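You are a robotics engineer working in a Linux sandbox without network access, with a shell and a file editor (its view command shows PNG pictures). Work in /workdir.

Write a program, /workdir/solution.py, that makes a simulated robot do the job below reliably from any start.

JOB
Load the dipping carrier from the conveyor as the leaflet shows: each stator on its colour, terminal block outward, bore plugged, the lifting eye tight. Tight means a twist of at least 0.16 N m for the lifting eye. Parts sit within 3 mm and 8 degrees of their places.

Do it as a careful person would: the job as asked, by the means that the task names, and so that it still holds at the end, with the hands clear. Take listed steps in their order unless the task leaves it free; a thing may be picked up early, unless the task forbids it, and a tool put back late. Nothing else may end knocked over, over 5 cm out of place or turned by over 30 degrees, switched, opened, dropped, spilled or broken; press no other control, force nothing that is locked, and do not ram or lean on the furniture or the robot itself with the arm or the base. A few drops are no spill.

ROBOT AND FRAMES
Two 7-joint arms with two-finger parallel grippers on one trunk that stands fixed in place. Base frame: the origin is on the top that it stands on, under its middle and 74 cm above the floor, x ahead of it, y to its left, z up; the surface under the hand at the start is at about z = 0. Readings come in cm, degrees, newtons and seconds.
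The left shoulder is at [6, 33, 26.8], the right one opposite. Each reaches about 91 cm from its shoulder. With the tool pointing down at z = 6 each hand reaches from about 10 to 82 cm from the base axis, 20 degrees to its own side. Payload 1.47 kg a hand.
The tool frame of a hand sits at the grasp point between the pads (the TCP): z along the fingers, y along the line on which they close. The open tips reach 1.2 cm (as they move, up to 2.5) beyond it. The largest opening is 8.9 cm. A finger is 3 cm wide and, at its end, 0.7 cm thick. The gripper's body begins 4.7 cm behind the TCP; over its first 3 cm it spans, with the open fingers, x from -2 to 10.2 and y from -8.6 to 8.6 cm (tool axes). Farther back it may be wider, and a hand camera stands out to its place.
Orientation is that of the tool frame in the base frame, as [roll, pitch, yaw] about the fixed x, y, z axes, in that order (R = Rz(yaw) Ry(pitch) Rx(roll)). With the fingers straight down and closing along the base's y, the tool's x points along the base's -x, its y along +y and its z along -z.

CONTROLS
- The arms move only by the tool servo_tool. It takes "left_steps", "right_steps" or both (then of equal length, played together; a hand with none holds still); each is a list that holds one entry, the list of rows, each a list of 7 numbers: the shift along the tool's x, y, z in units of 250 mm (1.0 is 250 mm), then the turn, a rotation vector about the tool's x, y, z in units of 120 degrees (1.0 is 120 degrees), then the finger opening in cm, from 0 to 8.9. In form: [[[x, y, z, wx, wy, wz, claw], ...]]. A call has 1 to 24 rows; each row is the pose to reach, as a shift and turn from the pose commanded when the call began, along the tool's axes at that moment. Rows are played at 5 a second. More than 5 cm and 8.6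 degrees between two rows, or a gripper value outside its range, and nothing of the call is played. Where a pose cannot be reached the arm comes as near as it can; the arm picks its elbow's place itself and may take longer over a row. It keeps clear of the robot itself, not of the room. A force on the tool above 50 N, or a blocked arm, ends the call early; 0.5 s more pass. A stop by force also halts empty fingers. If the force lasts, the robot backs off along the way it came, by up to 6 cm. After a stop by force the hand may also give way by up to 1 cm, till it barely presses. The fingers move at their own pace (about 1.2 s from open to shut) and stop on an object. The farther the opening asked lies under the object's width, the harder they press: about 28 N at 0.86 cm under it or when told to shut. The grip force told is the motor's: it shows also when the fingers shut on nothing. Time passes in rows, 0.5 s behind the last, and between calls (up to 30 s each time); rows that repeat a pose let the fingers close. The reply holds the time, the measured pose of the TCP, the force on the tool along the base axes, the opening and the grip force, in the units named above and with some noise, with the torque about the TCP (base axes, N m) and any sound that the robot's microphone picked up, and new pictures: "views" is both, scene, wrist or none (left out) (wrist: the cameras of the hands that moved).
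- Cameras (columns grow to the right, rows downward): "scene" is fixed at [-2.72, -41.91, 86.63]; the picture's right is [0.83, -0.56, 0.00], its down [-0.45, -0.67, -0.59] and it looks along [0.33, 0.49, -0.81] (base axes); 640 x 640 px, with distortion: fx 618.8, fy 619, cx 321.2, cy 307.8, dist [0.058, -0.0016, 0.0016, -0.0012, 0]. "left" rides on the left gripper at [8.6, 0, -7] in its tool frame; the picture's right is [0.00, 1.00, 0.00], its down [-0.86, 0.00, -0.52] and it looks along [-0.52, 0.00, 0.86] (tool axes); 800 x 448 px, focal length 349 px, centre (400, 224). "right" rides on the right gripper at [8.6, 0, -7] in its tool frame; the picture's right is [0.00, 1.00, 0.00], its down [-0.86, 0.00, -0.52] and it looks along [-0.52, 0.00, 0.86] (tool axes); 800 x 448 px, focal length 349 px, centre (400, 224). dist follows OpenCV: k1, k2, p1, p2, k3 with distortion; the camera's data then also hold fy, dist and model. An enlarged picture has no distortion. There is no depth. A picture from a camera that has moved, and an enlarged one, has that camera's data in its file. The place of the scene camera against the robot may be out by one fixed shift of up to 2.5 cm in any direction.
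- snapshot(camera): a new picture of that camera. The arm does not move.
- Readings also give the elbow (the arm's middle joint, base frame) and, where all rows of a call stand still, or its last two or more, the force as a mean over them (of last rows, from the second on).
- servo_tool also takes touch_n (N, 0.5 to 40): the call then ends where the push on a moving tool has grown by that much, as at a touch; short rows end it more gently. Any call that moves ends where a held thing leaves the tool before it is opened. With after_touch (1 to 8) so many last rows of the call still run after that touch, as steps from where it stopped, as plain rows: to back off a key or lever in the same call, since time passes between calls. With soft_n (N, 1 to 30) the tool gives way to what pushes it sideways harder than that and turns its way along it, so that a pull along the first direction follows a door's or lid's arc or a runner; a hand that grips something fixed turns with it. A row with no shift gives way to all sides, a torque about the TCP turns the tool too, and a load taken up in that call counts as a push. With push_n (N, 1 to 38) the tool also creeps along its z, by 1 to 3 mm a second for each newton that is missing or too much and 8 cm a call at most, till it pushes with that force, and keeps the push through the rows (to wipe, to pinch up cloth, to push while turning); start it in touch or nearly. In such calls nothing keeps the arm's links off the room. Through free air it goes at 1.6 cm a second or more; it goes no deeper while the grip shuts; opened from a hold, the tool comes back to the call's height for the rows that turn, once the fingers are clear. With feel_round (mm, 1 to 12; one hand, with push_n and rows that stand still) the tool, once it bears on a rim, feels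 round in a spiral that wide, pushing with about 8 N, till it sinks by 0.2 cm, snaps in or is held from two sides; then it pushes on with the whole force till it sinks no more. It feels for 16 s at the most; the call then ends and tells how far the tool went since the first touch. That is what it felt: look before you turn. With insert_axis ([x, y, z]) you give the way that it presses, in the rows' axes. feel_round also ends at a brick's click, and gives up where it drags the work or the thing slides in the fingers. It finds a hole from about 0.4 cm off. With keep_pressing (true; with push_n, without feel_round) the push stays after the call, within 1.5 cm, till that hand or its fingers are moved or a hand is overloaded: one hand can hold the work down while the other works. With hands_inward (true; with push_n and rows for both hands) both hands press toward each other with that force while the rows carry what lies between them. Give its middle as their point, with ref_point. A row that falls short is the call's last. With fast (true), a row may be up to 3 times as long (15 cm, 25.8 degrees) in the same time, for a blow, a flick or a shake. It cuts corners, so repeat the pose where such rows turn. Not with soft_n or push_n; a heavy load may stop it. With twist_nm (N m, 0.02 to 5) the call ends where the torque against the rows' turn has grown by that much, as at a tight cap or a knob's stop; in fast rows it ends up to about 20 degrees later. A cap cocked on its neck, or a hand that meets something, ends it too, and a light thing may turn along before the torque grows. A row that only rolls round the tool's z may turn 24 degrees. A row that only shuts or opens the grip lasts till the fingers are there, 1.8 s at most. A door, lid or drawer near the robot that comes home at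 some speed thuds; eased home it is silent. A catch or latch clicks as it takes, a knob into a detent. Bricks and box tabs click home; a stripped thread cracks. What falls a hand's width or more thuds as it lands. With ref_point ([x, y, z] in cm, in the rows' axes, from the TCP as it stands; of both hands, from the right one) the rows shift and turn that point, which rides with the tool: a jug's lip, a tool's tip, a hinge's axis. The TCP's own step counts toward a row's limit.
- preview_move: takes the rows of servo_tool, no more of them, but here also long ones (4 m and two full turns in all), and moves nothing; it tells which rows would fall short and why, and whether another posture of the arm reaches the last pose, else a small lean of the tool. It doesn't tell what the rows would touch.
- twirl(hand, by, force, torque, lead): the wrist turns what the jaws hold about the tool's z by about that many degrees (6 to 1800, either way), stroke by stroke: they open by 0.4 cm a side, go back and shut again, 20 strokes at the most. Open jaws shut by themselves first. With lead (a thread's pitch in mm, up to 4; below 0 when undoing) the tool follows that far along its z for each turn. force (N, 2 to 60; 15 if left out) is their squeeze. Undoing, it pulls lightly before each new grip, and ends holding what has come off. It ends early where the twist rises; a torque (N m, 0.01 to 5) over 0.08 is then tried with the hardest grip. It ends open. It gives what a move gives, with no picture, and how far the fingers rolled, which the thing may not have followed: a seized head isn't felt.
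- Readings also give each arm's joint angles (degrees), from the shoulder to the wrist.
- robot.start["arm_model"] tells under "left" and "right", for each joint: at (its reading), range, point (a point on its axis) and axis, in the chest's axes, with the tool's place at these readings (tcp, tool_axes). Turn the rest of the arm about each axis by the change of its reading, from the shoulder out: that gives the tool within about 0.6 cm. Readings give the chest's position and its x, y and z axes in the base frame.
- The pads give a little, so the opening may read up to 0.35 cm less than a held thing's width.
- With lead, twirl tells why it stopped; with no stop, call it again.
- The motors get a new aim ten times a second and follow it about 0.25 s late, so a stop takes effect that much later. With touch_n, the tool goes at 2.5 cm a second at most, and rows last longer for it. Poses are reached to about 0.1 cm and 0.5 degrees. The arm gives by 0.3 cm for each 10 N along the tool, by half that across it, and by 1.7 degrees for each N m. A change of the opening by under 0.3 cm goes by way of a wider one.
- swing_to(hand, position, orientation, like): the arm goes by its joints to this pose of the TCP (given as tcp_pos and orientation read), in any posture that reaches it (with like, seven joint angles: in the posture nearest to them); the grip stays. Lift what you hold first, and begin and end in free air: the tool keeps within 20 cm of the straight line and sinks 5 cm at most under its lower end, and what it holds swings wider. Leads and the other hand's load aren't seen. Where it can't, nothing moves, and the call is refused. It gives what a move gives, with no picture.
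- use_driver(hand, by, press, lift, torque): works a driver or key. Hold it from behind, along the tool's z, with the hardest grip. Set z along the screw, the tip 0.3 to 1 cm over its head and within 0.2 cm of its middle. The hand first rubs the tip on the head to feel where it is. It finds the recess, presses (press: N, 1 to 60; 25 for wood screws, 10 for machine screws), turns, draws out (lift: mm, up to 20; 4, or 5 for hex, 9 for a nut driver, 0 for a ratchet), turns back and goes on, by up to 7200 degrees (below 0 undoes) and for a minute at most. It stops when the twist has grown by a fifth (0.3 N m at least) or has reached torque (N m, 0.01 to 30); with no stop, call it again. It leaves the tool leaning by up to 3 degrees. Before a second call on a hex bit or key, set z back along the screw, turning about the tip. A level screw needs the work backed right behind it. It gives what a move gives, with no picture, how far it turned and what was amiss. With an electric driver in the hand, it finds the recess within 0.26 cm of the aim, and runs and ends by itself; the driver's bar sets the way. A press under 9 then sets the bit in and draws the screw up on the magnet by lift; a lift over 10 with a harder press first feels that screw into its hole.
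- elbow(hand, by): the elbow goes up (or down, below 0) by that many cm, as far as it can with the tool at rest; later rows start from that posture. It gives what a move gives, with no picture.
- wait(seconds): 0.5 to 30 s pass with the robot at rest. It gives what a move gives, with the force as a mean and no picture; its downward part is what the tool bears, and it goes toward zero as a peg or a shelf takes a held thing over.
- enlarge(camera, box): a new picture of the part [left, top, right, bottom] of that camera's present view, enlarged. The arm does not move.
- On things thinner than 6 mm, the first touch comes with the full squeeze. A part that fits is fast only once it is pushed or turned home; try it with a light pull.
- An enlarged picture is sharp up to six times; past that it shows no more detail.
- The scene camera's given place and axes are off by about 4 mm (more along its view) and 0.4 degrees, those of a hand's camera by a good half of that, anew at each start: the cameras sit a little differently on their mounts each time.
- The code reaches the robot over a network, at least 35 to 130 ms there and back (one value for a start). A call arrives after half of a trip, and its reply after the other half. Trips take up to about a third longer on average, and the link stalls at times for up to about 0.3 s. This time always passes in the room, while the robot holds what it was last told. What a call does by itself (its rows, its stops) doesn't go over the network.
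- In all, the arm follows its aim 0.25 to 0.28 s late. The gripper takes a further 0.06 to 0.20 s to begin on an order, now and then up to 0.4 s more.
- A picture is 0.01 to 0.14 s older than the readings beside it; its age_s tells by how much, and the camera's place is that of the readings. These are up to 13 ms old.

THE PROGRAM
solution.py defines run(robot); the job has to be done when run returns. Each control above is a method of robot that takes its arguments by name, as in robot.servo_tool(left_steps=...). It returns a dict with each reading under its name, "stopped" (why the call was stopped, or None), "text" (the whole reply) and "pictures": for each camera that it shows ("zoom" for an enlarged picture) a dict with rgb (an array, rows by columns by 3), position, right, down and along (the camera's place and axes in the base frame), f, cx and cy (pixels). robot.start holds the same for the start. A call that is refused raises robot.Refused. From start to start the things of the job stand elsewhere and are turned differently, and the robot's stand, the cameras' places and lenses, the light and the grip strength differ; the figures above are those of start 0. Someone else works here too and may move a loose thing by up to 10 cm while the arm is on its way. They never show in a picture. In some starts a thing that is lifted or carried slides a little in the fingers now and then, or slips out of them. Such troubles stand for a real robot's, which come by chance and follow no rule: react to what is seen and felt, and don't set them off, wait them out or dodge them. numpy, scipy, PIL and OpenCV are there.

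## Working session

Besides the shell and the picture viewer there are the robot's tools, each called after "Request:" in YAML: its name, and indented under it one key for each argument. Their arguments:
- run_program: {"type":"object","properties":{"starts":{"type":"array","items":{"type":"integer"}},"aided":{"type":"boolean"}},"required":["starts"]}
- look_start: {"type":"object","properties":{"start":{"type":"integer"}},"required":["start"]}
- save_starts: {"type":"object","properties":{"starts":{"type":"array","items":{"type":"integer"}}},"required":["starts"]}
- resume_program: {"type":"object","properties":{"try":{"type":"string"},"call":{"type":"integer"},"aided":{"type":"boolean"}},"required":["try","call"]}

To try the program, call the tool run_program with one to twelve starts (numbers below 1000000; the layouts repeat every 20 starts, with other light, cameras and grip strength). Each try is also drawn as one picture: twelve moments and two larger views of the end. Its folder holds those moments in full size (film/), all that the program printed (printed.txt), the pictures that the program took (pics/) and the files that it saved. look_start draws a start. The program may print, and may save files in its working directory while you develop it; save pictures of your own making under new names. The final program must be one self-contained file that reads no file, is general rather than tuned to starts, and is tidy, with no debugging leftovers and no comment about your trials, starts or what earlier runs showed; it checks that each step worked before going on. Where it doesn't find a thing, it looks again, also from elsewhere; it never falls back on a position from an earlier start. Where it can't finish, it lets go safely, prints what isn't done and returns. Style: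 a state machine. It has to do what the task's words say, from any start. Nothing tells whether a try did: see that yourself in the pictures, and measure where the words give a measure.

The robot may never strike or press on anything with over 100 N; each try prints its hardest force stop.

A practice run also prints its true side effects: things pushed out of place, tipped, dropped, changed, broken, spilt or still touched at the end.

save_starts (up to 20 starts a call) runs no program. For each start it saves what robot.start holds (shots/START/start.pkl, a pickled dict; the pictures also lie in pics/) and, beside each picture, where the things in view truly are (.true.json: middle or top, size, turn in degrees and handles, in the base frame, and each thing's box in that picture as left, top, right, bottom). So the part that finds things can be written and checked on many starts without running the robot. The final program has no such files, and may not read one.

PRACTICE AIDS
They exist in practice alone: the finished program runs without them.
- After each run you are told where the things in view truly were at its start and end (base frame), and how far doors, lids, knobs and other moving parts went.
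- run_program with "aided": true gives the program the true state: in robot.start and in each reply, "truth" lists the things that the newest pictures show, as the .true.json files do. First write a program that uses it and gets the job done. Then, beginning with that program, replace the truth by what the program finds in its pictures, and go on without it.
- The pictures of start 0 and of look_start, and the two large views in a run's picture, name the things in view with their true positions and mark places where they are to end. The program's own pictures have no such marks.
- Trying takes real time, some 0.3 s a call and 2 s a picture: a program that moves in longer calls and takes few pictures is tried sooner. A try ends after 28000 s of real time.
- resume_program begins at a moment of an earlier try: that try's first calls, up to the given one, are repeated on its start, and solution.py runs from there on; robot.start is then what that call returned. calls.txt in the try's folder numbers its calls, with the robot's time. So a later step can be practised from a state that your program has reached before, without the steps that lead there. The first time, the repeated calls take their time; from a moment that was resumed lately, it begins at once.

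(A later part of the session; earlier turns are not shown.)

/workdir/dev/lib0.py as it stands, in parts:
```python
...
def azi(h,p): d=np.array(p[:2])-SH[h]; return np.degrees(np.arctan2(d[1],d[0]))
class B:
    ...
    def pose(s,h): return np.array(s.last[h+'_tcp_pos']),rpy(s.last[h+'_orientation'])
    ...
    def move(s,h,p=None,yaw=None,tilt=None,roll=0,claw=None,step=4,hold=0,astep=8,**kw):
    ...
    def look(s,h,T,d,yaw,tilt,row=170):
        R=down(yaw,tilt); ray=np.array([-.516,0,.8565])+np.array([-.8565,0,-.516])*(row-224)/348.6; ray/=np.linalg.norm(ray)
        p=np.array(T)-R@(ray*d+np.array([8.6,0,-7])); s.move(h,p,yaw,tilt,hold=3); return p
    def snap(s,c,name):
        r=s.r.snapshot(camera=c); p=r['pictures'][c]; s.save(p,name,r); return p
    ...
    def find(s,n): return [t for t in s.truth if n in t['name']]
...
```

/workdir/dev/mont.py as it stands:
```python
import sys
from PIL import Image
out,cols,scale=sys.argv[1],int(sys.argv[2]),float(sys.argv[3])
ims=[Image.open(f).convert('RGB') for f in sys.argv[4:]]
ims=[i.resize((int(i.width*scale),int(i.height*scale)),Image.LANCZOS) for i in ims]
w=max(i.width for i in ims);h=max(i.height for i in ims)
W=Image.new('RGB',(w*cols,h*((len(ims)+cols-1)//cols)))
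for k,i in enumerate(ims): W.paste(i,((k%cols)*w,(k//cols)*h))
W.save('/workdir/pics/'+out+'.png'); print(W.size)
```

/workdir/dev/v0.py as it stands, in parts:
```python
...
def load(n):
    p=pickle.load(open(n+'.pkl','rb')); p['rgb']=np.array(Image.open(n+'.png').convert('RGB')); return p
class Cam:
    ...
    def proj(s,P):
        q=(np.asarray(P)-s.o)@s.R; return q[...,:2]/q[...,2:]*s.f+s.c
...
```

View /workdir/pics/a.png

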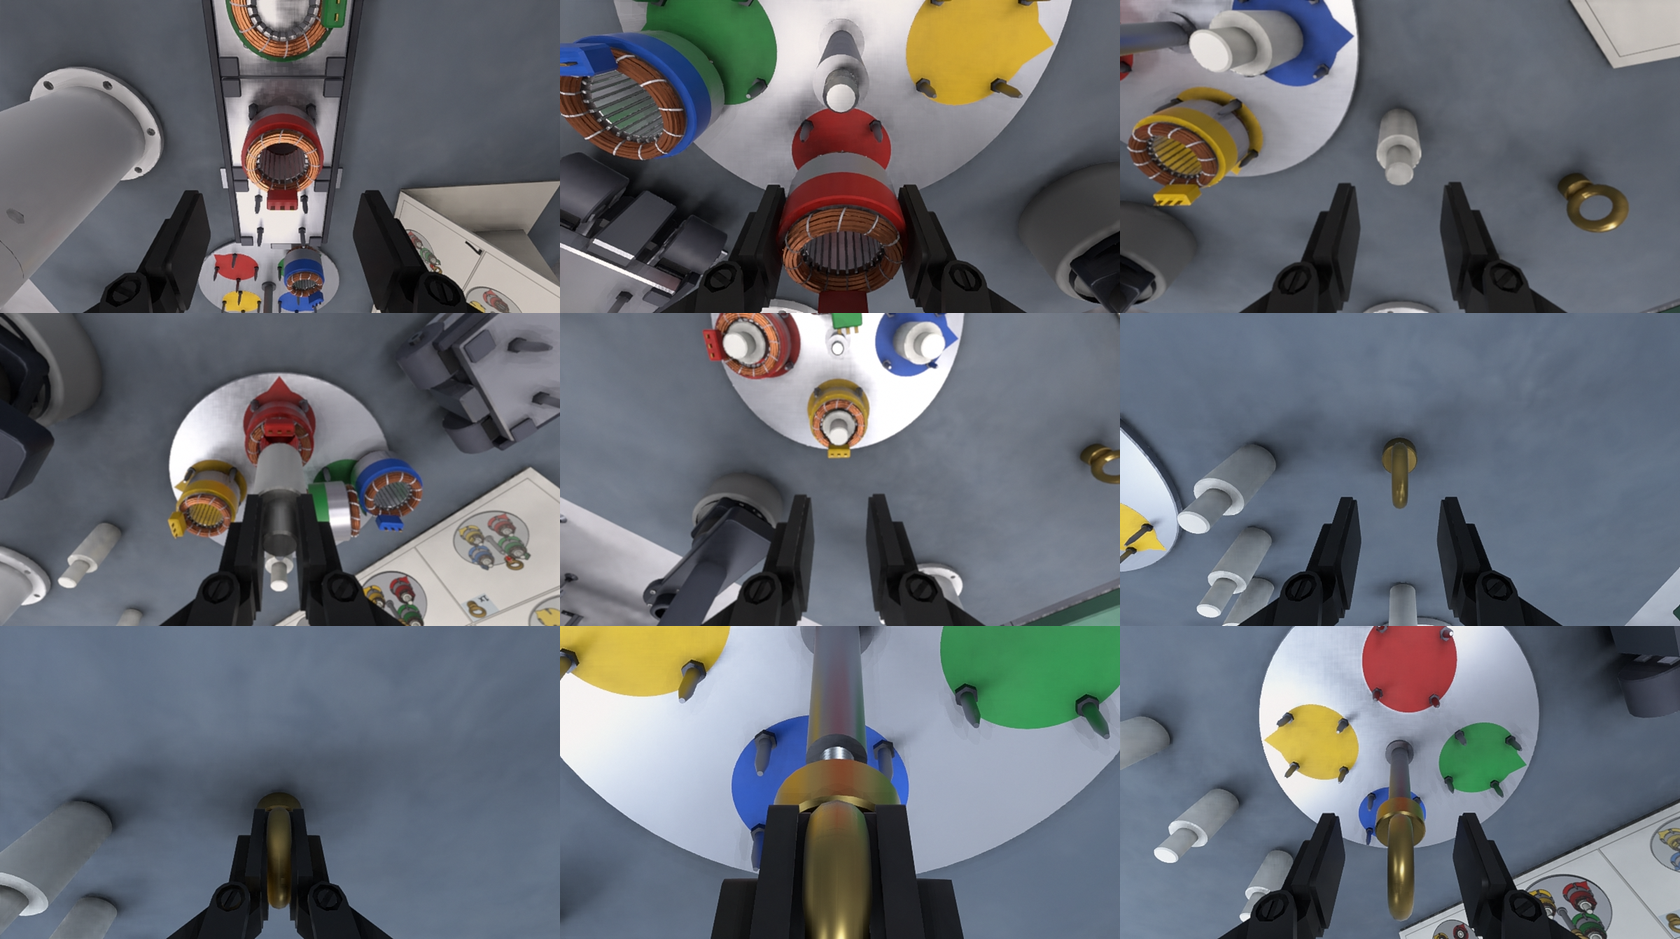

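```bash
cd /workdir/runs; cut -c1-200 008*/printed.txt | sed -n 25,32p; grep -c crack 008*/printed.txt; cd ../dev; cat > meas.py <<'E'
from v0 import *
import json
# mast, leaflet, conveyor and table from the scene pictures of several starts
def cam(s):
    p=pickle.load(open(f'../shots/{s}/start.pkl','rb'))['pictures']['scene']; return p
def ray(p,uv):
    K=np.array([[p['f'],0,p['cx']],[0,p.get('fy',p['f']),p['cy']],[0,0,1]]); q=cv2.undistortPoints(np.array([[uv]],float),K,np.array(p.get('dist',np.zeros(5)),float))[0,0]
    v=q[0]*p['right']+q[1]*p['down']+p['along']; return v/np.linalg.norm(v)
def tri(*a):
    A=np.zeros((3,3));b=np.zeros(3)
    for s,uv in a:
        p=cam(s);v=ray(p,uv);M=np.eye(3)-np.outer(v,v);A+=M;b+=M@p['position']
    return np.linalg.solve(A,b)
def pl(s,uv,z): p=cam(s);v=ray(p,uv);return p['position']+v*(z-p['position'][2])/v[2]
print('bracket front corners',tri((0,[192,389]),(1,[238,440]),(4,[330,383]),(5,[255,427])),tri((0,[206,416]),(1,[257,468]),(4,[348,398]),(5,[274,447])))
print('ring',tri((0,[87,456]),(1,[134,536]),(4,[269,457]),(5,[172,516])))
print('table corner',pl(1,[235,68],0),pl(4,[0,262],0),pl(4,[410,638],0),pl(2,[235,548],0),pl(2,[486,250],0),pl(2,[3,440],0))
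print('leaflet',pl(1,[299,253],0),pl(1,[516,400],0),pl(1,[360,76],26.5))
E
python3 meas.py
```

```text
step16 t 150.1 [ 32.99  -0.06  13.09 -34.5   -0.4    0.  ] F [0.59, 0.61, -3.31] M [0.02, -0.05, -0.02] w 0.87 27.6 []
step17 t 151.3 [ 32.99  -0.06  13.09 -39.    -0.4    0.  ] F [1.09, 0.89, -3.41] M [0.01, -0.01, 0.01] w 0.87 28.4 []
step18 t 152.5 [ 32.99  -0.06  13.09 -44.1   -0.4   -0.  ] F [1.47, 0.62, -3.56] M [-0.02, 0.03, 0.06] w 0.87 28.3 []
step19 t 153.7 [ 32.98  -0.06  13.09 -49.1   -0.4   -0.  ] F [1.19, 0.52, -3.85] M [0.04, -0.05, 0.12] w 0.9 27.9 []
step20 t 154.8 [ 32.98  -0.06  13.09 -53.6   -0.4    0.  ] F [1.13, 0.74, -3.22] M [0.02, 0.0, 0.19] w 0.9 27.7 []
step21 t 156.0 [ 32.98  -0.06  13.09 -58.7   -0.4   -0.  ] F [1.15, 0.56, -3.42] M [0.05, -0.02, 0.33] w 0.9 27.8 []
step22 t 157.2 [ 32.98  -0.06  13.09 -63.8   -0.4   -0.  ] F [1.12, 0.31, -3.6] M [0.02, -0.01, 0.29] w 0.9 28.3 []
step23 t 158.4 [ 32.91   -0.08   13.08  -68.099  -0.4    -0.2  ] F [-1.33, -0.85, -2.81] M [0.02, -0.01, 0.51] w 0.9 27.7 []
0
bracket front corners [ 5.759 -1.101 15.402] [ 5.604 -4.662 14.335]
ring [-8.806 -1.559 14.484]
table corner [66.085 69.991  0.   ] [-7.601 69.002  0.   ] [-12.419 -29.762   0.   ] [ 0.276 83.734  0.   ] [ -8.553 -55.212   0.   ] [64.426 79.408  0.   ]
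leaflet [40.806 24.565  0.   ] [ 43.765 -17.414   0.   ] [55.3   25.862 26.5  ]
```

```bash
cd /workdir
cp dev/lib0.py solution.py; cat >> solution.py <<'E'
def run(robot):
    b=B(robot); L='left'; R='right'; b.truth=robot.start['truth']; T0=b.truth
    C=np.array([*b.find('carrier')[0]['centre'][:2],.7])
    for h in (L,R):
        p=b.pose(h)[0]; b.move(h,[p[0],p[1],max(33,p[2])],claw=1)
    b.move(R,[28,-42,33],-20,25,hold=2); b.snap(R,'r0')
    b.move(L,[28,6,34],-50,25,hold=2); b.snap(L,'l0')
    a=azi(L,C)
    for i,(d,y,t) in enumerate([(34,-120,20),(30,-40,0),(28,40,20),(34,120,5)]):
        b.look(L,C,d,a+y,t); b.snap(L,f'lc{i}')
    b.move(L,[28,40,33],0,25,hold=2); b.snap(L,'l1')
    b.move(L,[22,55,33],50,0)
    b.move(R,[18,-14,32],20,15,hold=2); b.snap(R,'r1')
    a=azi(R,C)
    for i,(d,y,t) in enumerate([(34,-120,20),(30,-40,0),(28,40,20),(34,120,5)]):
        b.look(R,C,d,a+y,t); b.snap(R,f'rc{i}')
    b.move(R,[38,-24,33],0,25,hold=2); b.snap(R,'r2')
E
```

```text
(no output)
```

Request:
run_program:
  starts: [2,7,11,19,24,29]
  aided: true

```text
start 2: the program ran to its end; ended at 65 s after 32 calls; force stops 0; side effects: none; picture: runs/009_start2/film.png
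truly, at the start (base frame, cm): blue-banded stator middle [30.0, 36.5, 9.4], turned 90.0 degrees; red-banded stator middle [30.0, 45.3, 9.4], turned -90.0 degrees; green-banded stator middle [30.0, 54.2, 9.4], turned 0.0 degrees; yellow-banded stator middle [30.0, 63.1, 9.4], turned 180.0 degrees; masking plug middle [7.1, -14.3, 3.6], turned -34.0 degrees; masking plug middle [36.4, -1.6, 3.6], turned -115.0 degrees; lifting eye middle [18.9, -24.2, 2.8], turned -176.0 degrees; leaflet middle [54.2, 8.1, 13.3], turned -86.0 degrees; small pallet middle [30.0, 54.2, 6.8], turned -90.0 degrees; small pallet middle [30.0, 45.3, 6.8], turned -90.0 degrees; small pallet middle [30.0, 63.1, 6.8], turned -90.0 degrees; small pallet middle [30.0, 36.5, 6.8], turned -90.0 degrees; dipping carrier middle [28.0, 15.0, 5.0], turned -90.0 degrees
truly, at the end (base frame, cm): blue-banded stator middle [30.0, 36.5, 9.4], turned 90.0 degrees; red-banded stator middle [30.0, 45.3, 9.4], turned -90.0 degrees; green-banded stator middle [30.0, 54.2, 9.4], turned 0.0 degrees; yellow-banded stator middle [30.0, 63.1, 9.4], turned 180.0 degrees; masking plug middle [22.7, -2.3, 3.6], turned -117.0 degrees; masking plug middle [32.9, -11.8, 3.6], turned -5.0 degrees; masking plug middle [7.1, -14.3, 3.6], turned -34.0 degrees; masking plug middle [36.4, -1.6, 3.6], turned -115.0 degrees; lifting eye middle [18.9, -24.2, 2.8], turned -176.0 degrees; small pallet middle [30.0, 54.2, 6.8], turned -90.0 degrees; small pallet middle [30.0, 63.1, 6.8], turned -90.0 degrees; small pallet middle [30.0, 45.3, 6.8], turned -90.0 degrees; small pallet middle [30.0, 36.5, 6.8], turned -90.0 degrees; leaflet middle [54.2, 8.1, 13.3], turned -86.0 degrees

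start 7: the program ran to its end; ended at 60 s after 31 calls; force stops 0; side effects: none; picture: runs/009_start7/film.png
truly, at the start (base frame, cm): blue-banded stator middle [25.0, 21.5, 9.4], turned 90.0 degrees; red-banded stator middle [25.0, 30.4, 9.4], turned -90.0 degrees; green-banded stator middle [25.0, 39.2, 9.4], turned 0.0 degrees; yellow-banded stator middle [25.0, 48.1, 9.4], turned -180.0 degrees; masking plug middle [4.3, -21.1, 3.6], turned -75.0 degrees; masking plug middle [17.5, -15.1, 3.6], turned -105.0 degrees; masking plug middle [5.7, -12.4, 3.6], turned -143.0 degrees; masking plug middle [25.2, -29.7, 3.6], turned 113.0 degrees; lifting eye middle [21.4, -21.8, 2.8], turned -117.0 degrees; leaflet middle [51.3, -6.4, 13.3], turned -77.0 degrees; small pallet middle [25.0, 21.5, 6.8], turned -90.0 degrees; small pallet middle [25.0, 30.4, 6.8], turned -90.0 degrees; small pallet middle [25.0, 39.2, 6.8], turned -90.0 degrees; dipping carrier middle [23.0, 0.0, 5.0], turned -90.0 degrees; small pallet middle [25.0, 48.1, 6.8], turned -90.0 degrees
truly, at the end (base frame, cm): blue-banded stator middle [25.0, 21.5, 9.4], turned 90.0 degrees; red-banded stator middle [25.0, 30.4, 9.4], turned -90.0 degrees; green-banded stator middle [25.0, 39.2, 9.4], turned 0.0 degrees; yellow-banded stator middle [25.0, 48.1, 9.4], turned -180.0 degrees; masking plug middle [4.3, -21.1, 3.6], turned -75.0 degrees; masking plug middle [17.5, -15.1, 3.6], turned -105.0 degrees; masking plug middle [5.7, -12.4, 3.6], turned -143.0 degrees; masking plug middle [25.2, -29.7, 3.6], turned 113.0 degrees; lifting eye middle [21.4, -21.8, 2.8], turned -117.0 degrees; small pallet middle [25.0, 48.1, 6.8], turned -90.0 degrees; small pallet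 middle [25.0, 39.2, 6.8], turned -90.0 degrees; leaflet middle [51.3, -6.4, 13.3], turned -77.0 degrees; small pallet middle [25.0, 30.4, 6.8], turned -90.0 degrees; dipping carrier middle [23.0, 0.0, 5.0], turned -90.0 degrees; small pallet middle [25.0, 21.5, 6.8], turned -90.0 degrees
short right [18, -14, 32] [ 17.77  -14.47   32.02   20.213  15.      0.098] [9.8, -78.0, 26.3, 148.1, 26.1, 91.7, 3.6]

start 11: the program ran to its end; ended at 58 s after 31 calls; force stops 0; side effects: none; picture: runs/009_start11/film.png
truly, at the start (base frame, cm): blue-banded stator middle [25.0, 26.5, 9.4], turned 90.0 degrees; red-banded stator middle [25.0, 35.3, 9.4], turned -90.0 degrees; green-banded stator middle [25.0, 44.2, 9.4], turned 0.0 degrees; yellow-banded stator middle [25.0, 53.1, 9.4], turned 180.0 degrees; masking plug middle [23.6, -20.6, 3.6], turned -90.0 degrees; masking plug middle [22.6, -13.5, 3.6], turned 18.0 degrees; masking plug middle [31.4, -33.5, 3.6], turned 116.0 degrees; masking plug middle [7.9, -24.5, 3.6], turned -62.0 degrees; lifting eye middle [16.9, -14.7, 2.8], turned -61.0 degrees; leaflet middle [54.4, 18.4, 13.3], turned -94.0 degrees; small pallet middle [25.0, 26.5, 6.8], turned -90.0 degrees; small pallet middle [25.0, 35.3, 6.8], turned -90.0 degrees; small pallet middle [25.0, 44.2, 6.8], turned -90.0 degrees; small pallet middle [25.0, 53.1, 6.8], turned -90.0 degrees; dipping carrier middle [23.0, 5.0, 5.0], turned -90.0 degrees
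truly, at the end (base frame, cm): blue-banded stator middle [25.0, 26.5, 9.4], turned 90.0 degrees; red-banded stator middle [25.0, 35.3, 9.4], turned -90.0 degrees; green-banded stator middle [25.0, 44.2, 9.4], turned 0.0 degrees; yellow-banded stator middle [25.0, 53.1, 9.4], turned 180.0 degrees; masking plug middle [23.6, -20.6, 3.6], turned -90.0 degrees; masking plug middle [22.6, -13.5, 3.6], turned 18.0 degrees; masking plug middle [31.4, -33.5, 3.6], turned 116.0 degrees; masking plug middle [7.9, -24.5, 3.6], turned -62.0 degrees; lifting eye middle [16.9, -14.7, 2.8], turned -61.0 degrees; small pallet middle [25.0, 53.1, 6.8], turned -90.0 degrees; small pallet middle [25.0, 44.2, 6.8], turned -90.0 degrees; small pallet middle [25.0, 35.3, 6.8], turned -90.0 degrees; small pallet middle [25.0, 26.5, 6.8], turned -90.0 degrees

start 19: the program ran to its end; ended at 65 s after 32 calls; force stops 0; side effects: none; picture: runs/009_start19/film.png
truly, at the start (base frame, cm): blue-banded stator middle [35.0, 21.5, 9.4], turned 90.0 degrees; red-banded stator middle [35.0, 30.3, 9.4], turned -90.0 degrees; green-banded stator middle [35.0, 39.2, 9.4], turned 0.0 degrees; yellow-banded stator middle [35.0, 48.1, 9.4], turned 180.0 degrees; masking plug middle [19.7, 15.9, 3.6], turned 93.0 degrees; masking plug middle [11.3, -6.3, 3.6], turned -70.0 degrees; masking plug middle [12.2, -20.7, 3.6], turned 68.0 degrees; masking plug middle [30.7, -20.1, 3.6], turned -108.0 degrees; lifting eye middle [45.6, -16.5, 2.8], turned -62.0 degrees; small pallet middle [35.0, 30.3, 6.8], turned -90.0 degrees; small pallet middle [35.0, 39.2, 6.8], turned -90.0 degrees; small pallet middle [35.0, 21.5, 6.8], turned -90.0 degrees; small pallet middle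 [35.0, 48.1, 6.8], turned -90.0 degrees; leaflet middle [64.5, 10.9, 13.3], turned -85.0 degrees; dipping carrier middle [33.0, 0.0, 5.0], turned -90.0 degrees
truly, at the end (base frame, cm): blue-banded stator middle [35.0, 21.5, 9.4], turned 90.0 degrees; red-banded stator middle [35.0, 30.3, 9.4], turned -90.0 degrees; green-banded stator middle [35.0, 39.2, 9.4], turned 0.0 degrees; yellow-banded stator middle [35.0, 48.1, 9.4], turned 180.0 degrees; masking plug middle [19.7, 15.9, 3.6], turned 93.0 degrees; masking plug middle [11.3, -6.3, 3.6], turned -70.0 degrees; masking plug middle [12.2, -20.7, 3.6], turned 68.0 degrees; masking plug middle [30.7, -20.1, 3.6], turned -108.0 degrees; lifting eye middle [45.6, -16.5, 2.8], turned -62.0 degrees; small pallet middle [35.0, 48.1, 6.8], turned -90.0 degrees; small pallet middle [35.0, 39.2, 6.8], turned -90.0 degrees; small pallet middle [35.0, 30.3, 6.8], turned -90.0 degrees; dipping carrier middle [33.0, 0.0, 5.0], turned -90.0 degrees

start 24: the program ran to its end; ended at 58 s after 31 calls; force stops 0; side effects: none; picture: runs/009_start24/film.png
truly, at the start (base frame, cm): blue-banded stator middle [25.0, 26.5, 9.4], turned 90.0 degrees; red-banded stator middle [25.0, 35.4, 9.4], turned -90.0 degrees; green-banded stator middle [25.0, 44.2, 9.4], turned 0.0 degrees; yellow-banded stator middle [25.0, 53.1, 9.4], turned -180.0 degrees; masking plug middle [27.9, -25.1, 3.6], turned -173.0 degrees; masking plug middle [40.6, -8.9, 3.6], turned 14.0 degrees; masking plug middle [35.2, -16.0, 3.6], turned 119.0 degrees; masking plug middle [13.8, -15.7, 3.6], turned 79.0 degrees; lifting eye middle [1.0, -16.3, 2.8], turned 22.0 degrees; small pallet middle [25.0, 26.5, 6.8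], turned -90.0 degrees; leaflet middle [52.8, 17.8, 13.3], turned -98.0 degrees; small pallet middle [25.0, 35.4, 6.8], turned -90.0 degrees; small pallet middle [25.0, 44.2, 6.8], turned -90.0 degrees; dipping carrier middle [23.0, 5.0, 5.0], turned -90.0 degrees; small pallet middle [25.0, 53.1, 6.8], turned -90.0 degrees
truly, at the end (base frame, cm): blue-banded stator middle [25.0, 26.5, 9.4], turned 90.0 degrees; red-banded stator middle [25.0, 35.4, 9.4], turned -90.0 degrees; green-banded stator middle [25.0, 44.2, 9.4], turned 0.0 degrees; yellow-banded stator middle [25.0, 53.1, 9.4], turned -180.0 degrees; masking plug middle [27.9, -25.1, 3.6], turned -173.0 degrees; masking plug middle [40.6, -8.9, 3.6], turned 14.0 degrees; masking plug middle [35.2, -16.0, 3.6], turned 119.0 degrees; small pallet middle [25.0, 53.1, 6.8], turned -90.0 degrees; small pallet middle [25.0, 44.2, 6.8], turned -90.0 degrees; small pallet middle [25.0, 35.4, 6.8], turned -90.0 degrees; small pallet middle [25.0, 26.5, 6.8], turned -90.0 degrees

start 29: the program ran to its end; ended at 60 s after 31 calls; force stops 0; side effects: none; picture: runs/009_start29/film.png
truly, at the start (base frame, cm): blue-banded stator middle [30.0, 16.5, 9.4], turned 90.0 degrees; red-banded stator middle [30.0, 25.4, 9.4], turned -90.0 degrees; green-banded stator middle [30.0, 34.2, 9.4], turned 0.0 degrees; yellow-banded stator middle [30.0, 43.1, 9.4], turned -180.0 degrees; masking plug middle [24.0, -26.4, 3.6], turned -25.0 degrees; masking plug middle [38.8, -46.2, 3.6], turned 49.0 degrees; masking plug middle [26.2, -35.9, 3.6], turned -2.0 degrees; masking plug middle [44.9, -23.2, 3.6], turned -168.0 degrees; lifting eye middle [3.1, -10.7, 2.8], turned 135.0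 degrees; small pallet middle [30.0, 16.5, 6.8], turned -90.0 degrees; small pallet middle [30.0, 25.4, 6.8], turned -90.0 degrees; leaflet middle [59.4, -3.6, 13.3], turned -87.0 degrees; small pallet middle [30.0, 34.2, 6.8], turned -90.0 degrees; dipping carrier middle [28.0, -5.0, 5.0], turned -90.0 degrees; small pallet middle [30.0, 43.1, 6.8], turned -90.0 degrees
truly, at the end (base frame, cm): blue-banded stator middle [30.0, 16.5, 9.4], turned 90.0 degrees; red-banded stator middle [30.0, 25.4, 9.4], turned -90.0 degrees; green-banded stator middle [30.0, 34.2, 9.4], turned 0.0 degrees; yellow-banded stator middle [30.0, 43.1, 9.4], turned -180.0 degrees; masking plug middle [24.0, -26.4, 3.6], turned -25.0 degrees; masking plug middle [38.8, -46.2, 3.6], turned 49.0 degrees; masking plug middle [26.2, -35.9, 3.6], turned -2.0 degrees; masking plug middle [44.9, -23.2, 3.6], turned -168.0 degrees; lifting eye middle [3.1, -10.7, 2.8], turned 135.0 degrees; small pallet middle [30.0, 43.1, 6.8], turned -90.0 degrees; small pallet middle [30.0, 34.2, 6.8], turned -90.0 degrees; leaflet middle [59.4, -3.6, 13.3], turned -87.0 degrees; dipping carrier middle [28.0, -5.0, 5.0], turned -90.0 degrees; small pallet middle [30.0, 25.4, 6.8], turned -90.0 degrees
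short right [18, -14, 32] [ 18.03  -14.07   31.23   19.874  14.8    -0.196] [16.5, -74.5, 25.8, 149.5, 22.8, 87.6, 9.5]
short right [26.383 -0.966 25.154] [ 26.49   -0.95   25.68  -68.065  20.      0.192] [-30.7, -57.6, 69.9, 117.8, 32.5, 91.3, 93.2]
```

```bash
cd /workdir/runs; ls; python3 ../dev/mont.py a 4 0.55 $(for s in 2 7 11 19 24 29; do d=$(ls -d *_start$s | tail -1); echo $d/l0.png $d/l1.png $d/r1.png $d/r2.png; done)
```

```text
002_start1
003_start1
004_start1
005_start1
006_start0
007_start8
008_start8
009_start11
009_start19
009_start2
009_start24
009_start29
009_start7
(1760, 1476)
```

View /workdir/pics/a.png

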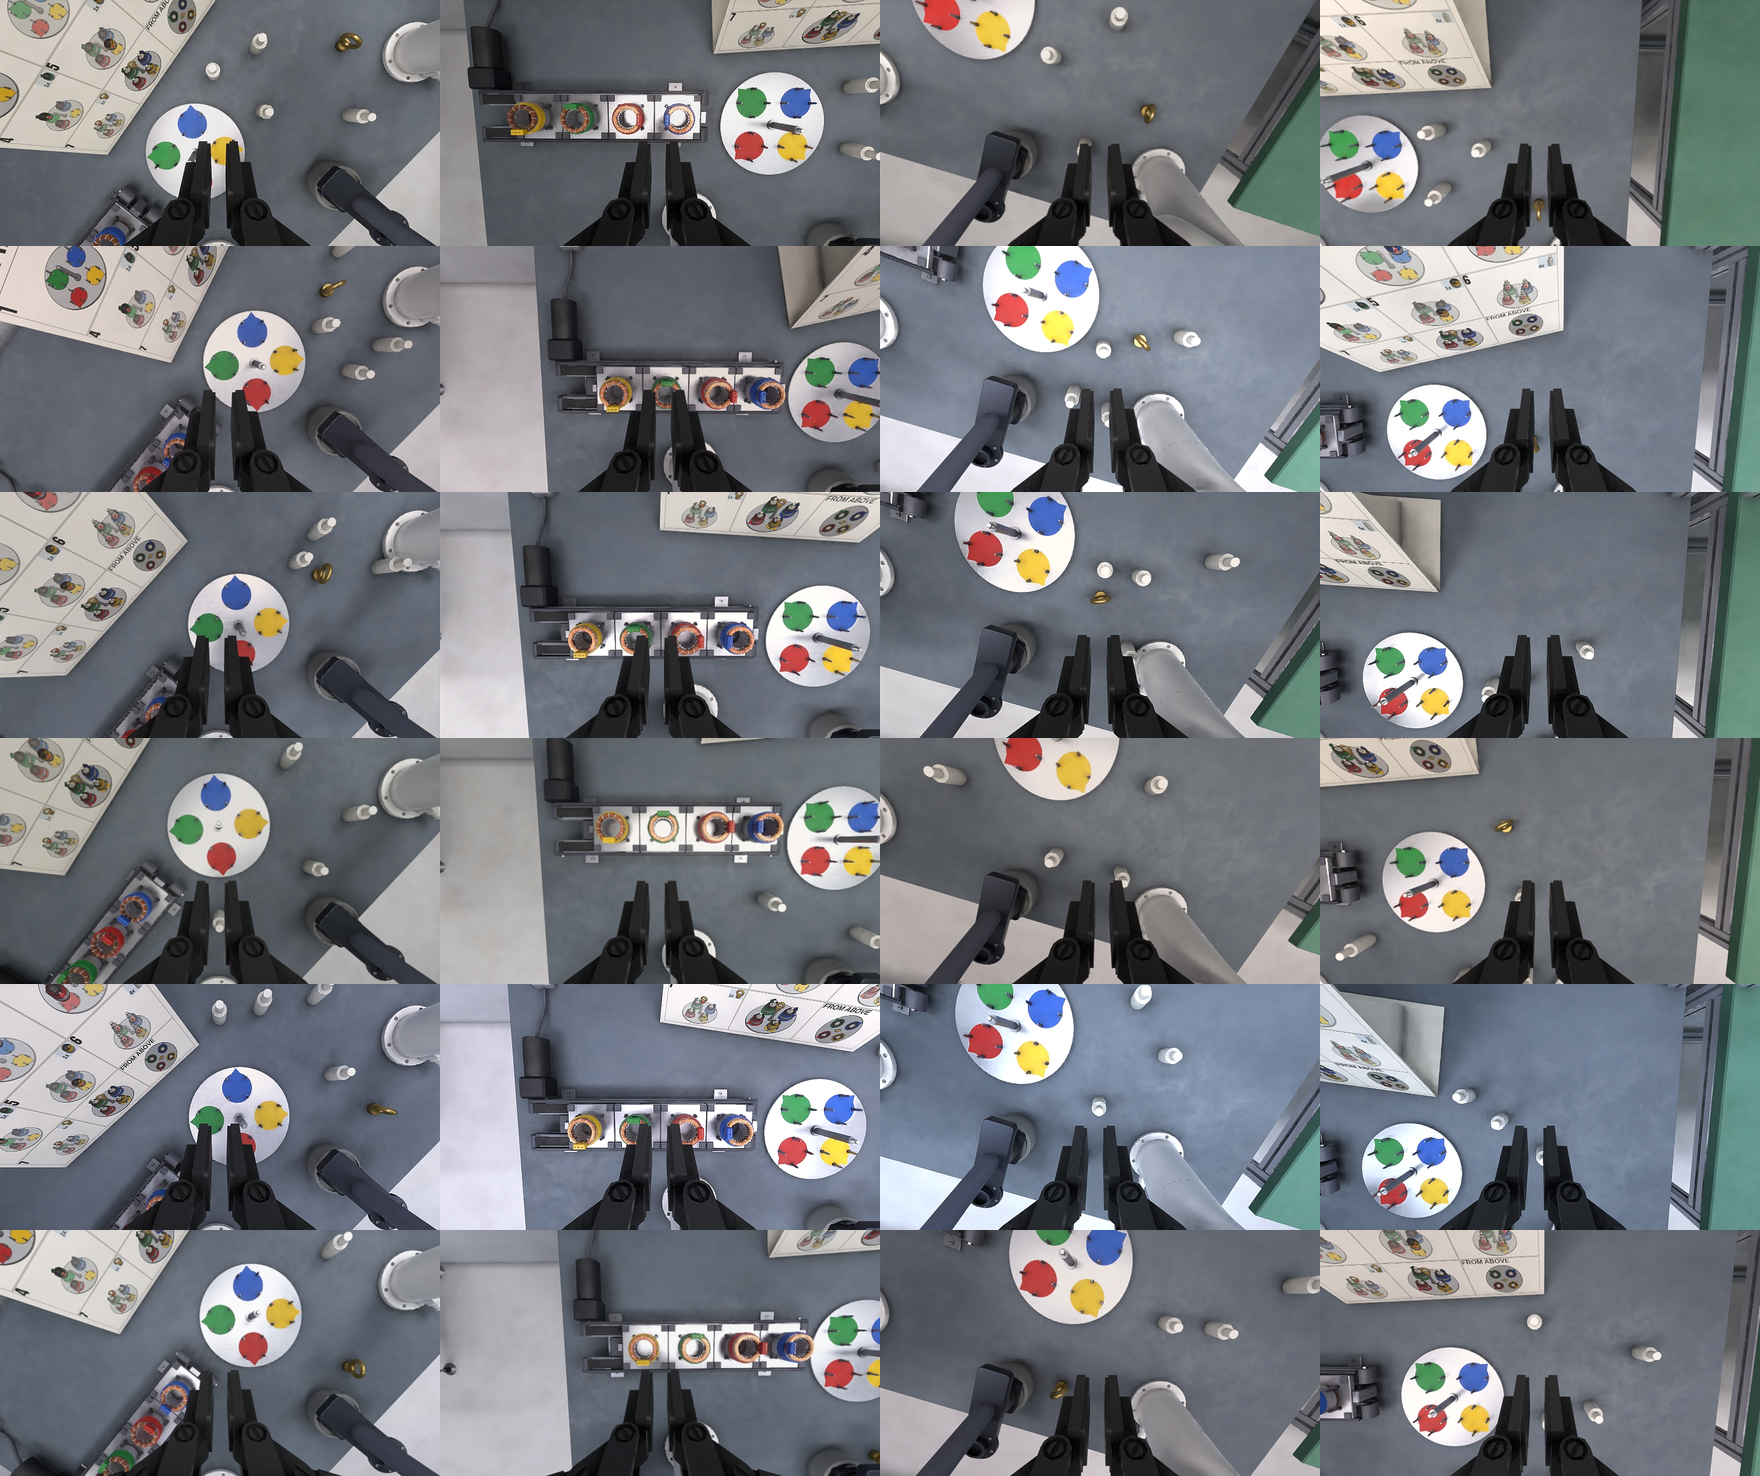

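```bash
cd /workdir; mkdir -p src; cat > src/a_head.py <<'E'
"""Load the dipping carrier: four stators, a plug in each bore, then the lifting eye.

Things are found by fitting their shapes to the hand cameras' pictures. A state machine
(class Job) takes the leaflet's steps in order and checks each by touch and by sight.
Lengths are in cm, angles in degrees, and poses are 4 x 4 matrices in the base frame.
"""
from collections import Counter, namedtuple
from functools import cached_property, lru_cache

import cv2
import numpy as np
from scipy import ndimage
from scipy.optimize import least_squares
from scipy.spatial.transform import Rotation

# The leaflet's order, with each seat's bearing on the carrier.
SEATS = {'blue': -45, 'red': 135, 'green': 45, 'yellow': -135}
SEAT_RADIUS = 6.8
PLATE_TOP = 0.7
PIN_HEIGHT = 2.2
STATOR_HEIGHT = 6.5
POST_TOP = 8.8
STUD_TOP = 9.9
PALLET_TOP = 6.3

CAMERA_PLACE = (8.56, 0.0, -7.0)
CAMERA_PITCH = 31.13
SHOULDERS = {'left': np.array([6.0, 33.0]), 'right': np.array([6.0, -33.0])}
WIDEST = 8.9


# ---------------------------------------------------------------- geometry

def frame(position=(0, 0, 0), turn=(0, 0, 0)):
    """Pose (or stack of poses) from a position and a rotation vector."""
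    position, turn = np.broadcast_arrays(np.asarray(position, float), np.asarray(turn, float))
    pose = np.tile(np.eye(4), position.shape[:-1] + (1, 1))
    pose[..., :3, :3] = Rotation.from_rotvec(np.radians(turn)).as_matrix()
    pose[..., :3, 3] = position
    return pose


def standing(x, y, z, yaw=0.0):
    return frame((x, y, z), (0, 0, yaw))


def invert(pose):
    return np.linalg.inv(pose)


def rotate(pose, vectors):
    return vectors @ np.swapaxes(pose[..., :3, :3], -1, -2)


def transform(pose, points):
    return rotate(pose, np.atleast_2d(points)) + pose[..., None, :3, 3]


def length(vectors):
    return np.sqrt(dot(vectors, vectors))


def dot(a, b):
    return np.einsum('...i,...i', a, b)


def unit(vectors):
    return vectors / np.maximum(length(vectors), 1e-9)[..., None]


def wrap(angle):
    return (angle + 180.0) % 360.0 - 180.0


def bearing(vector):
    return np.degrees(np.arctan2(vector[1], vector[0]))


def toward(angle):
    angle = np.radians(angle)
    return np.stack([np.cos(angle), np.sin(angle), np.zeros_like(angle)], -1)


def turn_of(pose):
    return Rotation.from_matrix(pose[:3, :3]).as_rotvec(degrees=True)


def tilt_of(pose):
    return np.degrees(np.arccos(np.clip(pose[2, 2], -1, 1)))


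def shifted(pose, shift):
    return frame(shift) @ pose


def steps(low, high, spacing):
    """Midpoints of equal cells, about `spacing` long, that fill the range."""
    count = max(1, round((high - low) / spacing))
    return low + (np.arange(count) + 0.5) * (high - low) / count


def grid(*axes):
    return np.stack(np.meshgrid(*axes, indexing='ij'), -1).reshape(-1, len(axes))


E
cat > src/b_models.py <<'E'
# ---------------------------------------------------------------- shapes
# A solid gives its signed distance, points on its surface, and its outline as wires:
# rows of (point, direction, radius), where radius 0 is a sharp edge and any other
# radius one flank of a round bar.

UP = np.array([0.0, 0.0, 1.0])


def wire(points, directions, radius=0.0):
    rows = np.column_stack([points, np.broadcast_to(directions, points.shape)])
    flanks = (radius, -radius) if radius else (0.0,)
    return np.vstack([np.column_stack([rows, np.full(len(rows), r)]) for r in flanks])


def round_about(radius, spacing):
    return toward(steps(0, 360, min(90, np.degrees(spacing / radius))))


class Solid:
    def __init__(self, colour=None, place=np.eye(4), outlined=True):
        self.colour, self.place, self.outlined = colour, place, outlined
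        self.inverse = invert(place)


class Tube(Solid):
    def __init__(self, radius, low, high, bore=0.0, **looks):
        super().__init__(**looks)
        self.radius, self.low, self.high, self.bore = radius, low, high, bore

    def distance(self, points):
        r, z = np.hypot(points[..., 0], points[..., 1]), points[..., 2]
        side = np.maximum(r - self.radius, self.bore - r) if self.bore else r - self.radius
        return np.maximum(side, np.maximum(self.low - z, z - self.high))

    def surface(self, spacing):
        rings = [(self.radius, z) for z in steps(self.low, self.high, spacing)]
        rings += [(r, z) for r in steps(self.bore, self.radius, spacing)
                  for z in (self.low, self.high)]
        return np.vstack([r * round_about(r, spacing) + z * UP for r, z in rings])

    def outline(self, spacing):
        out = round_about(self.radius, spacing)
        rims = [wire(self.radius * out + z * UP, np.cross(UP, out)) for z in (self.low, self.high)]
        if self.high - self.low < 1.0:
            return rims[1]
        axis = steps(self.low, self.high, spacing)[:, None] * UP
        return np.vstack(rims + [wire(axis, UP, self.radius)])


class Ring(Solid):
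    def __init__(self, radius, thickness, **looks):
        super().__init__(**looks)
        self.radius, self.half = radius, thickness / 2

    def distance(self, points):
        r = np.hypot(points[..., 0], points[..., 1])
        return np.hypot(r - self.radius, points[..., 2]) - self.half

    def surface(self, spacing):
        out = round_about(self.radius, spacing)
        return np.vstack([(self.radius + r) * out + z * UP
                          for r, z, _ in self.half * toward(steps(0, 360, 60))])

    def outline(self, spacing):
        out = round_about(self.radius, spacing)
        return wire(self.radius * out, np.cross(UP, out), self.half)


class Box(Solid):
    def __init__(self, corner, opposite, **looks):
        super().__init__(**looks)
        self.low, self.high = np.minimum(corner, opposite), np.maximum(corner, opposite)

    def distance(self, points):
        beyond = np.maximum(self.low - points, points - self.high)
        return length(np.maximum(beyond, 0)) + np.minimum(beyond.max(-1), 0)

    def lattice(self, spacing, filled):
        return grid(*[steps(low, high, spacing) if axis in filled else (low, high)
                      for axis, (low, high) in enumerate(zip(self.low, self.high))])

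    def surface(self, spacing):
        return np.vstack([self.lattice(spacing, face) for face in ((0, 1), (0, 2), (1, 2))])

    def outline(self, spacing):
        return np.vstack([wire(self.lattice(spacing, [k]), np.eye(3)[k]) for k in range(3)])


class Shape:
    """Solids that make up one thing. Its origin is under its middle when it stands."""
    RAY = np.cumsum(np.linspace(0.12, 0.6, 22))
    SIDES = unit(np.random.default_rng(0).normal(size=(160, 3)))

    def __init__(self, solids, spacing):
        self.solids, self.spacing = solids, spacing
        wires = [(s.place, s.outline(0.7 * spacing)) for s in solids if s.outlined]
        wires = np.vstack([np.column_stack([transform(place, w[:, :3]), rotate(place, w[:, 3:6]),
                                            w[:, 6]]) for place, w in wires])
        self.wires = wires[(wires[:, 6] != 0) | (self.distance(wires[:, :3]) > -0.02)]
        patches = [transform(s.place, s.surface(spacing)) for s in solids]
        patches = [points[self.distance(points) > -0.02] for points in patches]
        self.points = np.vstack(patches + [self.wires[self.wires[:, 6] == 0, :3]])
        painted = [(point, s.colour) for s, patch in zip(solids, patches) if s.colour
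                   for point in patch]
        self.spots = np.reshape([point for point, _ in painted], (-1, 3))
        self.colours = np.array([COLOURS.index(colour) for _, colour in painted], int)
        self.middle = (self.points.min(0) + self.points.max(0)) / 2
        self.reach = length(self.points - self.middle).max()

    def distance(self, points):
        return np.min([s.distance(transform(s.inverse, points)) for s in self.solids], 0)

    def contour(self, eye):
        """The outline's points as seen from `eye` (one place or a stack of them)."""
        centre, along, radius = self.wires[:, :3], self.wires[:, 3:6], self.wires[:, 6:]
        sight = eye[..., None, :] - centre
        sight = sight - along * dot(sight, along)[..., None]
        near = radius ** 2 / np.maximum(dot(sight, sight)[..., None], radius ** 2 + 1e-9)
        return centre + near * sight + radius * np.sqrt(1 - near) * unit(np.cross(along, sight))

    def exposed(self, points, eye):
        rays = points[:, None] + unit(eye - points)[:, None] * self.RAY[:, None]
        return self.distance(rays).min(1) > -0.02

    @cached_property
    def exposure(self):
        """Which outline points and which coloured spots show from each of SIDES."""
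        eyes = self.middle + (15 + 2 * self.reach) * self.SIDES
        return (np.array([self.exposed(self.contour(eye), eye) for eye in eyes]),
                np.array([self.exposed(self.spots, eye) for eye in eyes]))


COLOURS = [*SEATS, 'copper', 'brass', 'white']


def seat_place(colour):
    return frame(SEAT_RADIUS * toward(SEATS[colour]) + PLATE_TOP * UP, (0, 0, SEATS[colour]))


def pins(place):
    return [Tube(0.28, 0, PIN_HEIGHT, place=place @ frame(3.04 * toward(angle)), outlined=False)
            for angle in (45, 135, 225, 315)]


def stator_shape(colour):
    return Shape([Tube(2.65, 0.85, 4.05, bore=1.52),
                  Tube(2.7, 2.55, 4.1, bore=2.3, colour=colour),
                  Ring(2.02, 0.76, colour='copper', place=frame((0, 0, 4.52))),
                  Ring(2.02, 0.76, colour='copper', place=frame((0, 0, 0.4))),
                  Box((1.7, -1.02, 4.95), (2.52, 1.02, 6.08), colour=colour)], 0.7)


def plug_shape():
    return Shape([Tube(1.45, 0, 5.0, colour='white'), Tube(0.8, 5.0, 7.15, colour='white')], 0.55)


def eye_shape():
    return Shape([Tube(1.3, 0, 1.4, colour='brass'),
                  Ring(1.7, 0.9, colour='brass', place=frame((0, 0, 3.35), (90, 0, 0)))], 0.5)


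def carrier_shape():
    solids = [Tube(11.45, 0, PLATE_TOP - 0.01), Tube(0.7, 1.0, POST_TOP),
              Tube(0.4, POST_TOP, STUD_TOP, outlined=False)]
    for colour in SEATS:
        solids += [Tube(3.33, -0.1, 0, colour=colour, place=seat_place(colour))]
        solids += pins(seat_place(colour))
    return Shape(solids, 1.0)


def leaflet_shape():
    """The leaning card and its prop; the origin is the middle of its front edge."""
    return Shape([Box((0, -21, -0.1), (30, 21, 0), colour='white', place=frame(turn=(0, -62, 0))),
                  Box((13, -21, 0), (19, 21, 21), outlined=False)], 2.0)


def conveyor_shape(places):
    """The conveyor along its own x, with the pins of pallets at the given places."""
    solids = [Box((min(places) - 8.2, -5.3, 0), (max(places) + 16, 5.3, PALLET_TOP + 0.4))]
    for x in places:
        solids += pins(frame((x, 0, PALLET_TOP)))
    return Shape(solids, 0.9)


def trunk_shape():
    """The robot's own fixed parts: the arms' feet and columns, and the mast."""
    solids = [Tube(5.8, 0, 11), Box((-13, -3.2, 11), (5.5, 3.2, 15)), Box((-6, -2, 15), (0, 2, 60))]
    for x, y in SHOULDERS.values():
        place = frame((x, y, 0))
        solids += [Tube(6.4, 0, 1, place=place), Tube(4.6, 1, 32, place=place)]
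    return Shape(solids, 1.2)


def tip_reach(opening):
    """How far the finger tips stand beyond the TCP."""
    return np.sqrt(5.2 ** 2 - (opening / 2 - 1) ** 2) - 2.68


@lru_cache(maxsize=None)
def gripper_shape(opening):
    tip = tip_reach(opening)
    solids = [Box((-2.1, -4.2, -8), (2.1, 4.2, -4.7)), Box((-3.4, -5.0, -16), (3.4, 5.0, -8)),
              Box((-5.7, -2, -12.5), (-3, 2, -8.7)), Box((7.3, -1.4, -10.4), (10.8, 1.4, -6.9)),
              Box((3, -0.7, -14), (8, 0.7, -9.5)), Box((-4.8, -4.8, -29), (4.8, 4.8, -16))]
    for side in (-1, 1):
        y = side * opening / 2
        solids += [Box((-1.55, y, tip - 4.2), (1.55, y + 0.7 * side, tip)),
                   Box((-1.3, y, tip - 4.5), (1.3, y + 1.4 * side, tip - 1.4)),
                   Box((-1.9, y, tip - 6.5), (1.9, y + 2.0 * side, tip - 4.2)),
                   Box((-1.9, y, -9), (1.9, y + 4.2 * side, tip - 5.4))]
    return Shape(solids, 1.5)


E
cat > dev/col.py <<'E'
exec(open('../src/a_head.py').read()+open('../src/b_models.py').read())
import glob,time
from v0 import load,Cam
t=time.time();S={c:stator_shape(c) for c in SEATS};S['plug']=plug_shape();S['eye']=eye_shape();S['carrier']=carrier_shape();S['leaflet']=leaflet_shape();print(time.time()-t,{k:(len(s.wires),len(s.spots),len(s.points)) for k,s in S.items()})
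for k in ('blue','plug','carrier'):
    t=time.time();S[k].exposure;print(time.time()-t)
for D in sorted(glob.glob('../runs/009_*')):
  for h in 'lr':
    acc={}
    for f in glob.glob(D+f'/{h}*.pkl'):
        p=load(f[:-4]);c=Cam(p);im=cv2.GaussianBlur(p['rgb'],(0,0),.7).astype(np.float32)
        px=im[::4,::4].reshape(-1,3); g=px[(px.min(1)>50)&(px.max(1)<240)&(px.min(1)>.6*px.max(1))]
        w=np.median(g/g.mean(1,keepdims=True),0); lev=np.percentile(g.mean(1),35); im=im/(w/np.array([.94,.99,1.07]))/lev
        acc.setdefault('w',[]).append(w[None])
        for t in p['reply']['truth']:
            k=[k for k in S if k in t['name']]
            if not k or k[0]=='leaflet': continue
            s=S[k[0]];T=standing(*t['centre'][:2],t['foot_top_z'][0],t['yaw']+(90 if k[0]=='carrier' else 0))
            uv=c.proj(transform(T,s.spots));ok=s.exposed(s.spots,transform(invert(T),c.o)[0])&(uv>0).all(1)&(uv[:,0]<799)&(uv[:,1]<255)
            for ci in set(s.colours):
                u=uv[ok&(s.colours==ci)].round().astype(int);acc.setdefault(('c' if k[0]=='carrier' else '')+COLOURS[ci],[]).append(im[u[:,1],u[:,0]])
    o=[]
    for k in ['blue','red','green','yellow','cyellow','copper','brass','white']:
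        if k not in acc: continue
        a=np.vstack(acc[k]).astype(np.float32)
        if len(a)<20: continue
        hsv=cv2.cvtColor(a[None],cv2.COLOR_RGB2HSV)[0];
        if k=='white': o.append(f"white u{np.percentile(np.log(a[:,0]/a[:,2]),[25,75]).round(2)} g{np.median(np.log(a[:,1]**2/a[:,2]/a[:,0])):.2f} v{np.percentile(hsv[:,2],[25,75]).round(1)}"); continue
        hsv=hsv[hsv[:,1]>.15]; H=wrap(hsv[:,0]-90)+90
        o.append(f"{k[:3]} {np.percentile(H,15):.0f}:{np.percentile(H,85):.0f} s{np.median(hsv[:,1]):.2f} v{np.median(hsv[:,2]):.1f}")
    print(D[-2:],h,np.vstack(acc['w']).mean(0).round(2),' | '.join(o))
E
cd dev; python3 col.py
```

```text
0.017713069915771484 {'blue': (260, 308, 569), 'red': (260, 308, 569), 'green': (260, 308, 569), 'yellow': (260, 308, 569), 'plug': (112, 251, 325), 'eye': (116, 214, 260), 'carrier': (257, 124, 1533), 'leaflet': (208, 702, 1516)}
0.37984323501586914
0.07949495315551758
0.6774652004241943
11 l [0.93 0.99 1.08] blu 222:228 s0.62 v1.2 | red -3:1 s0.55 v1.2 | gre 112:140 s0.41 v0.8 | cye 44:45 s0.73 v2.1 | cop 12:82 s0.47 v1.1 | bra 38:42 s0.49 v0.8 | white u[-0.01  0.05] g0.00 v[1.  1.5]
11 r [0.93 0.99 1.08] blu 222:225 s0.69 v1.1 | cye 44:45 s0.73 v2.3 | cop 11:222 s0.49 v1.0 | bra 39:42 s0.49 v0.8 | white u[-0.01  0.05] g0.00 v[1.1 1.6]
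19 l [0.94 1.   1.06] blu 222:232 s0.56 v1.2 | red 0:15 s0.46 v1.5 | gre 27:112 s0.37 v1.4 | yel 37:45 s0.53 v1.6 | cye 44:45 s0.71 v2.1 | cop 13:38 s0.39 v1.6 | white u[-0.    0.05] g-0.00 v[1.  1.5]
19 r [0.97 0.99 1.04] blu 222:226 s0.69 v1.0 | cye 45:47 s0.72 v2.1 | cop 10:222 s0.51 v0.9 | bra 38:43 s0.48 v0.7 | white u[-0.    0.04] g0.00 v[1.  1.4]
t2 l [0.95 1.   1.05] blu 222:241 s0.38 v1.4 | red -4:15 s0.48 v1.6 | gre 127:134 s0.51 v0.9 | yel 42:46 s0.76 v1.5 | cye 45:46 s0.73 v2.1 | cop 14:27 s0.46 v1.3 | bra 40:43 s0.51 v0.7 | white u[-0.01  0.04] g0.00 v[1.  1.5]
t2 r [0.96 0.99 1.04] blu 222:227 s0.70 v1.1 | cye 44:48 s0.73 v2.1 | cop 4:20 s0.48 v0.9 | bra 40:43 s0.50 v0.8 | white u[-0.02  0.04] g0.00 v[1.  1.5]
24 l [0.9  0.97 1.12] blu 222:227 s0.69 v1.3 | red -2:1 s0.59 v1.3 | gre 121:138 s0.43 v1.0 | cye 43:45 s0.72 v2.1 | cop 12:26 s0.46 v1.2 | bra 39:42 s0.44 v0.8 | white u[-0.02  0.05] g0.01 v[1.  1.6]
24 r [0.87 0.98 1.15] blu 221:229 s0.67 v1.2 | cye 44:47 s0.71 v2.1 | cop 12:194 s0.50 v1.1 | bra 39:43 s0.48 v0.8 | white u[-0.    0.06] g0.00 v[1.1 1.6]
29 l [0.92 0.99 1.09] blu 16:229 s0.59 v1.3 | red -3:4 s0.50 v1.2 | gre 97:132 s0.23 v1.0 | yel 39:45 s0.44 v1.6 | cye 44:45 s0.72 v2.1 | cop 15:37 s0.39 v1.5 | bra 38:42 s0.52 v0.7 | white u[0.01 0.06] g0.00 v[1.2 1.6]
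29 r [0.95 0.98 1.07] blu 222:227 s0.70 v1.0 | cye 45:46 s0.72 v2.2 | cop 9:223 s0.52 v1.0 | bra 38:42 s0.53 v0.6 | white u[-0.02  0.05] g0.00 v[1.  1.5]
t7 l [0.96 0.98 1.07] blu 222:229 s0.65 v1.2 | red -10:132 s0.46 v1.2 | gre 122:137 s0.37 v0.9 | yel 39:45 s0.56 v1.4 | cye 44:46 s0.73 v2.1 | cop 15:222 s0.48 v1.3 | bra 38:42 s0.49 v0.9 | white u[-0.01  0.06] g0.01 v[0.9 1.5]
t7 r [0.92 0.99 1.09] blu 222:226 s0.69 v1.1 | cye 44:54 s0.71 v2.1 | cop 2:20 s0.41 v1.0 | bra 39:48 s0.46 v0.9 | white u[0.01 0.06] g0.00 v[1.1 1.6]
```

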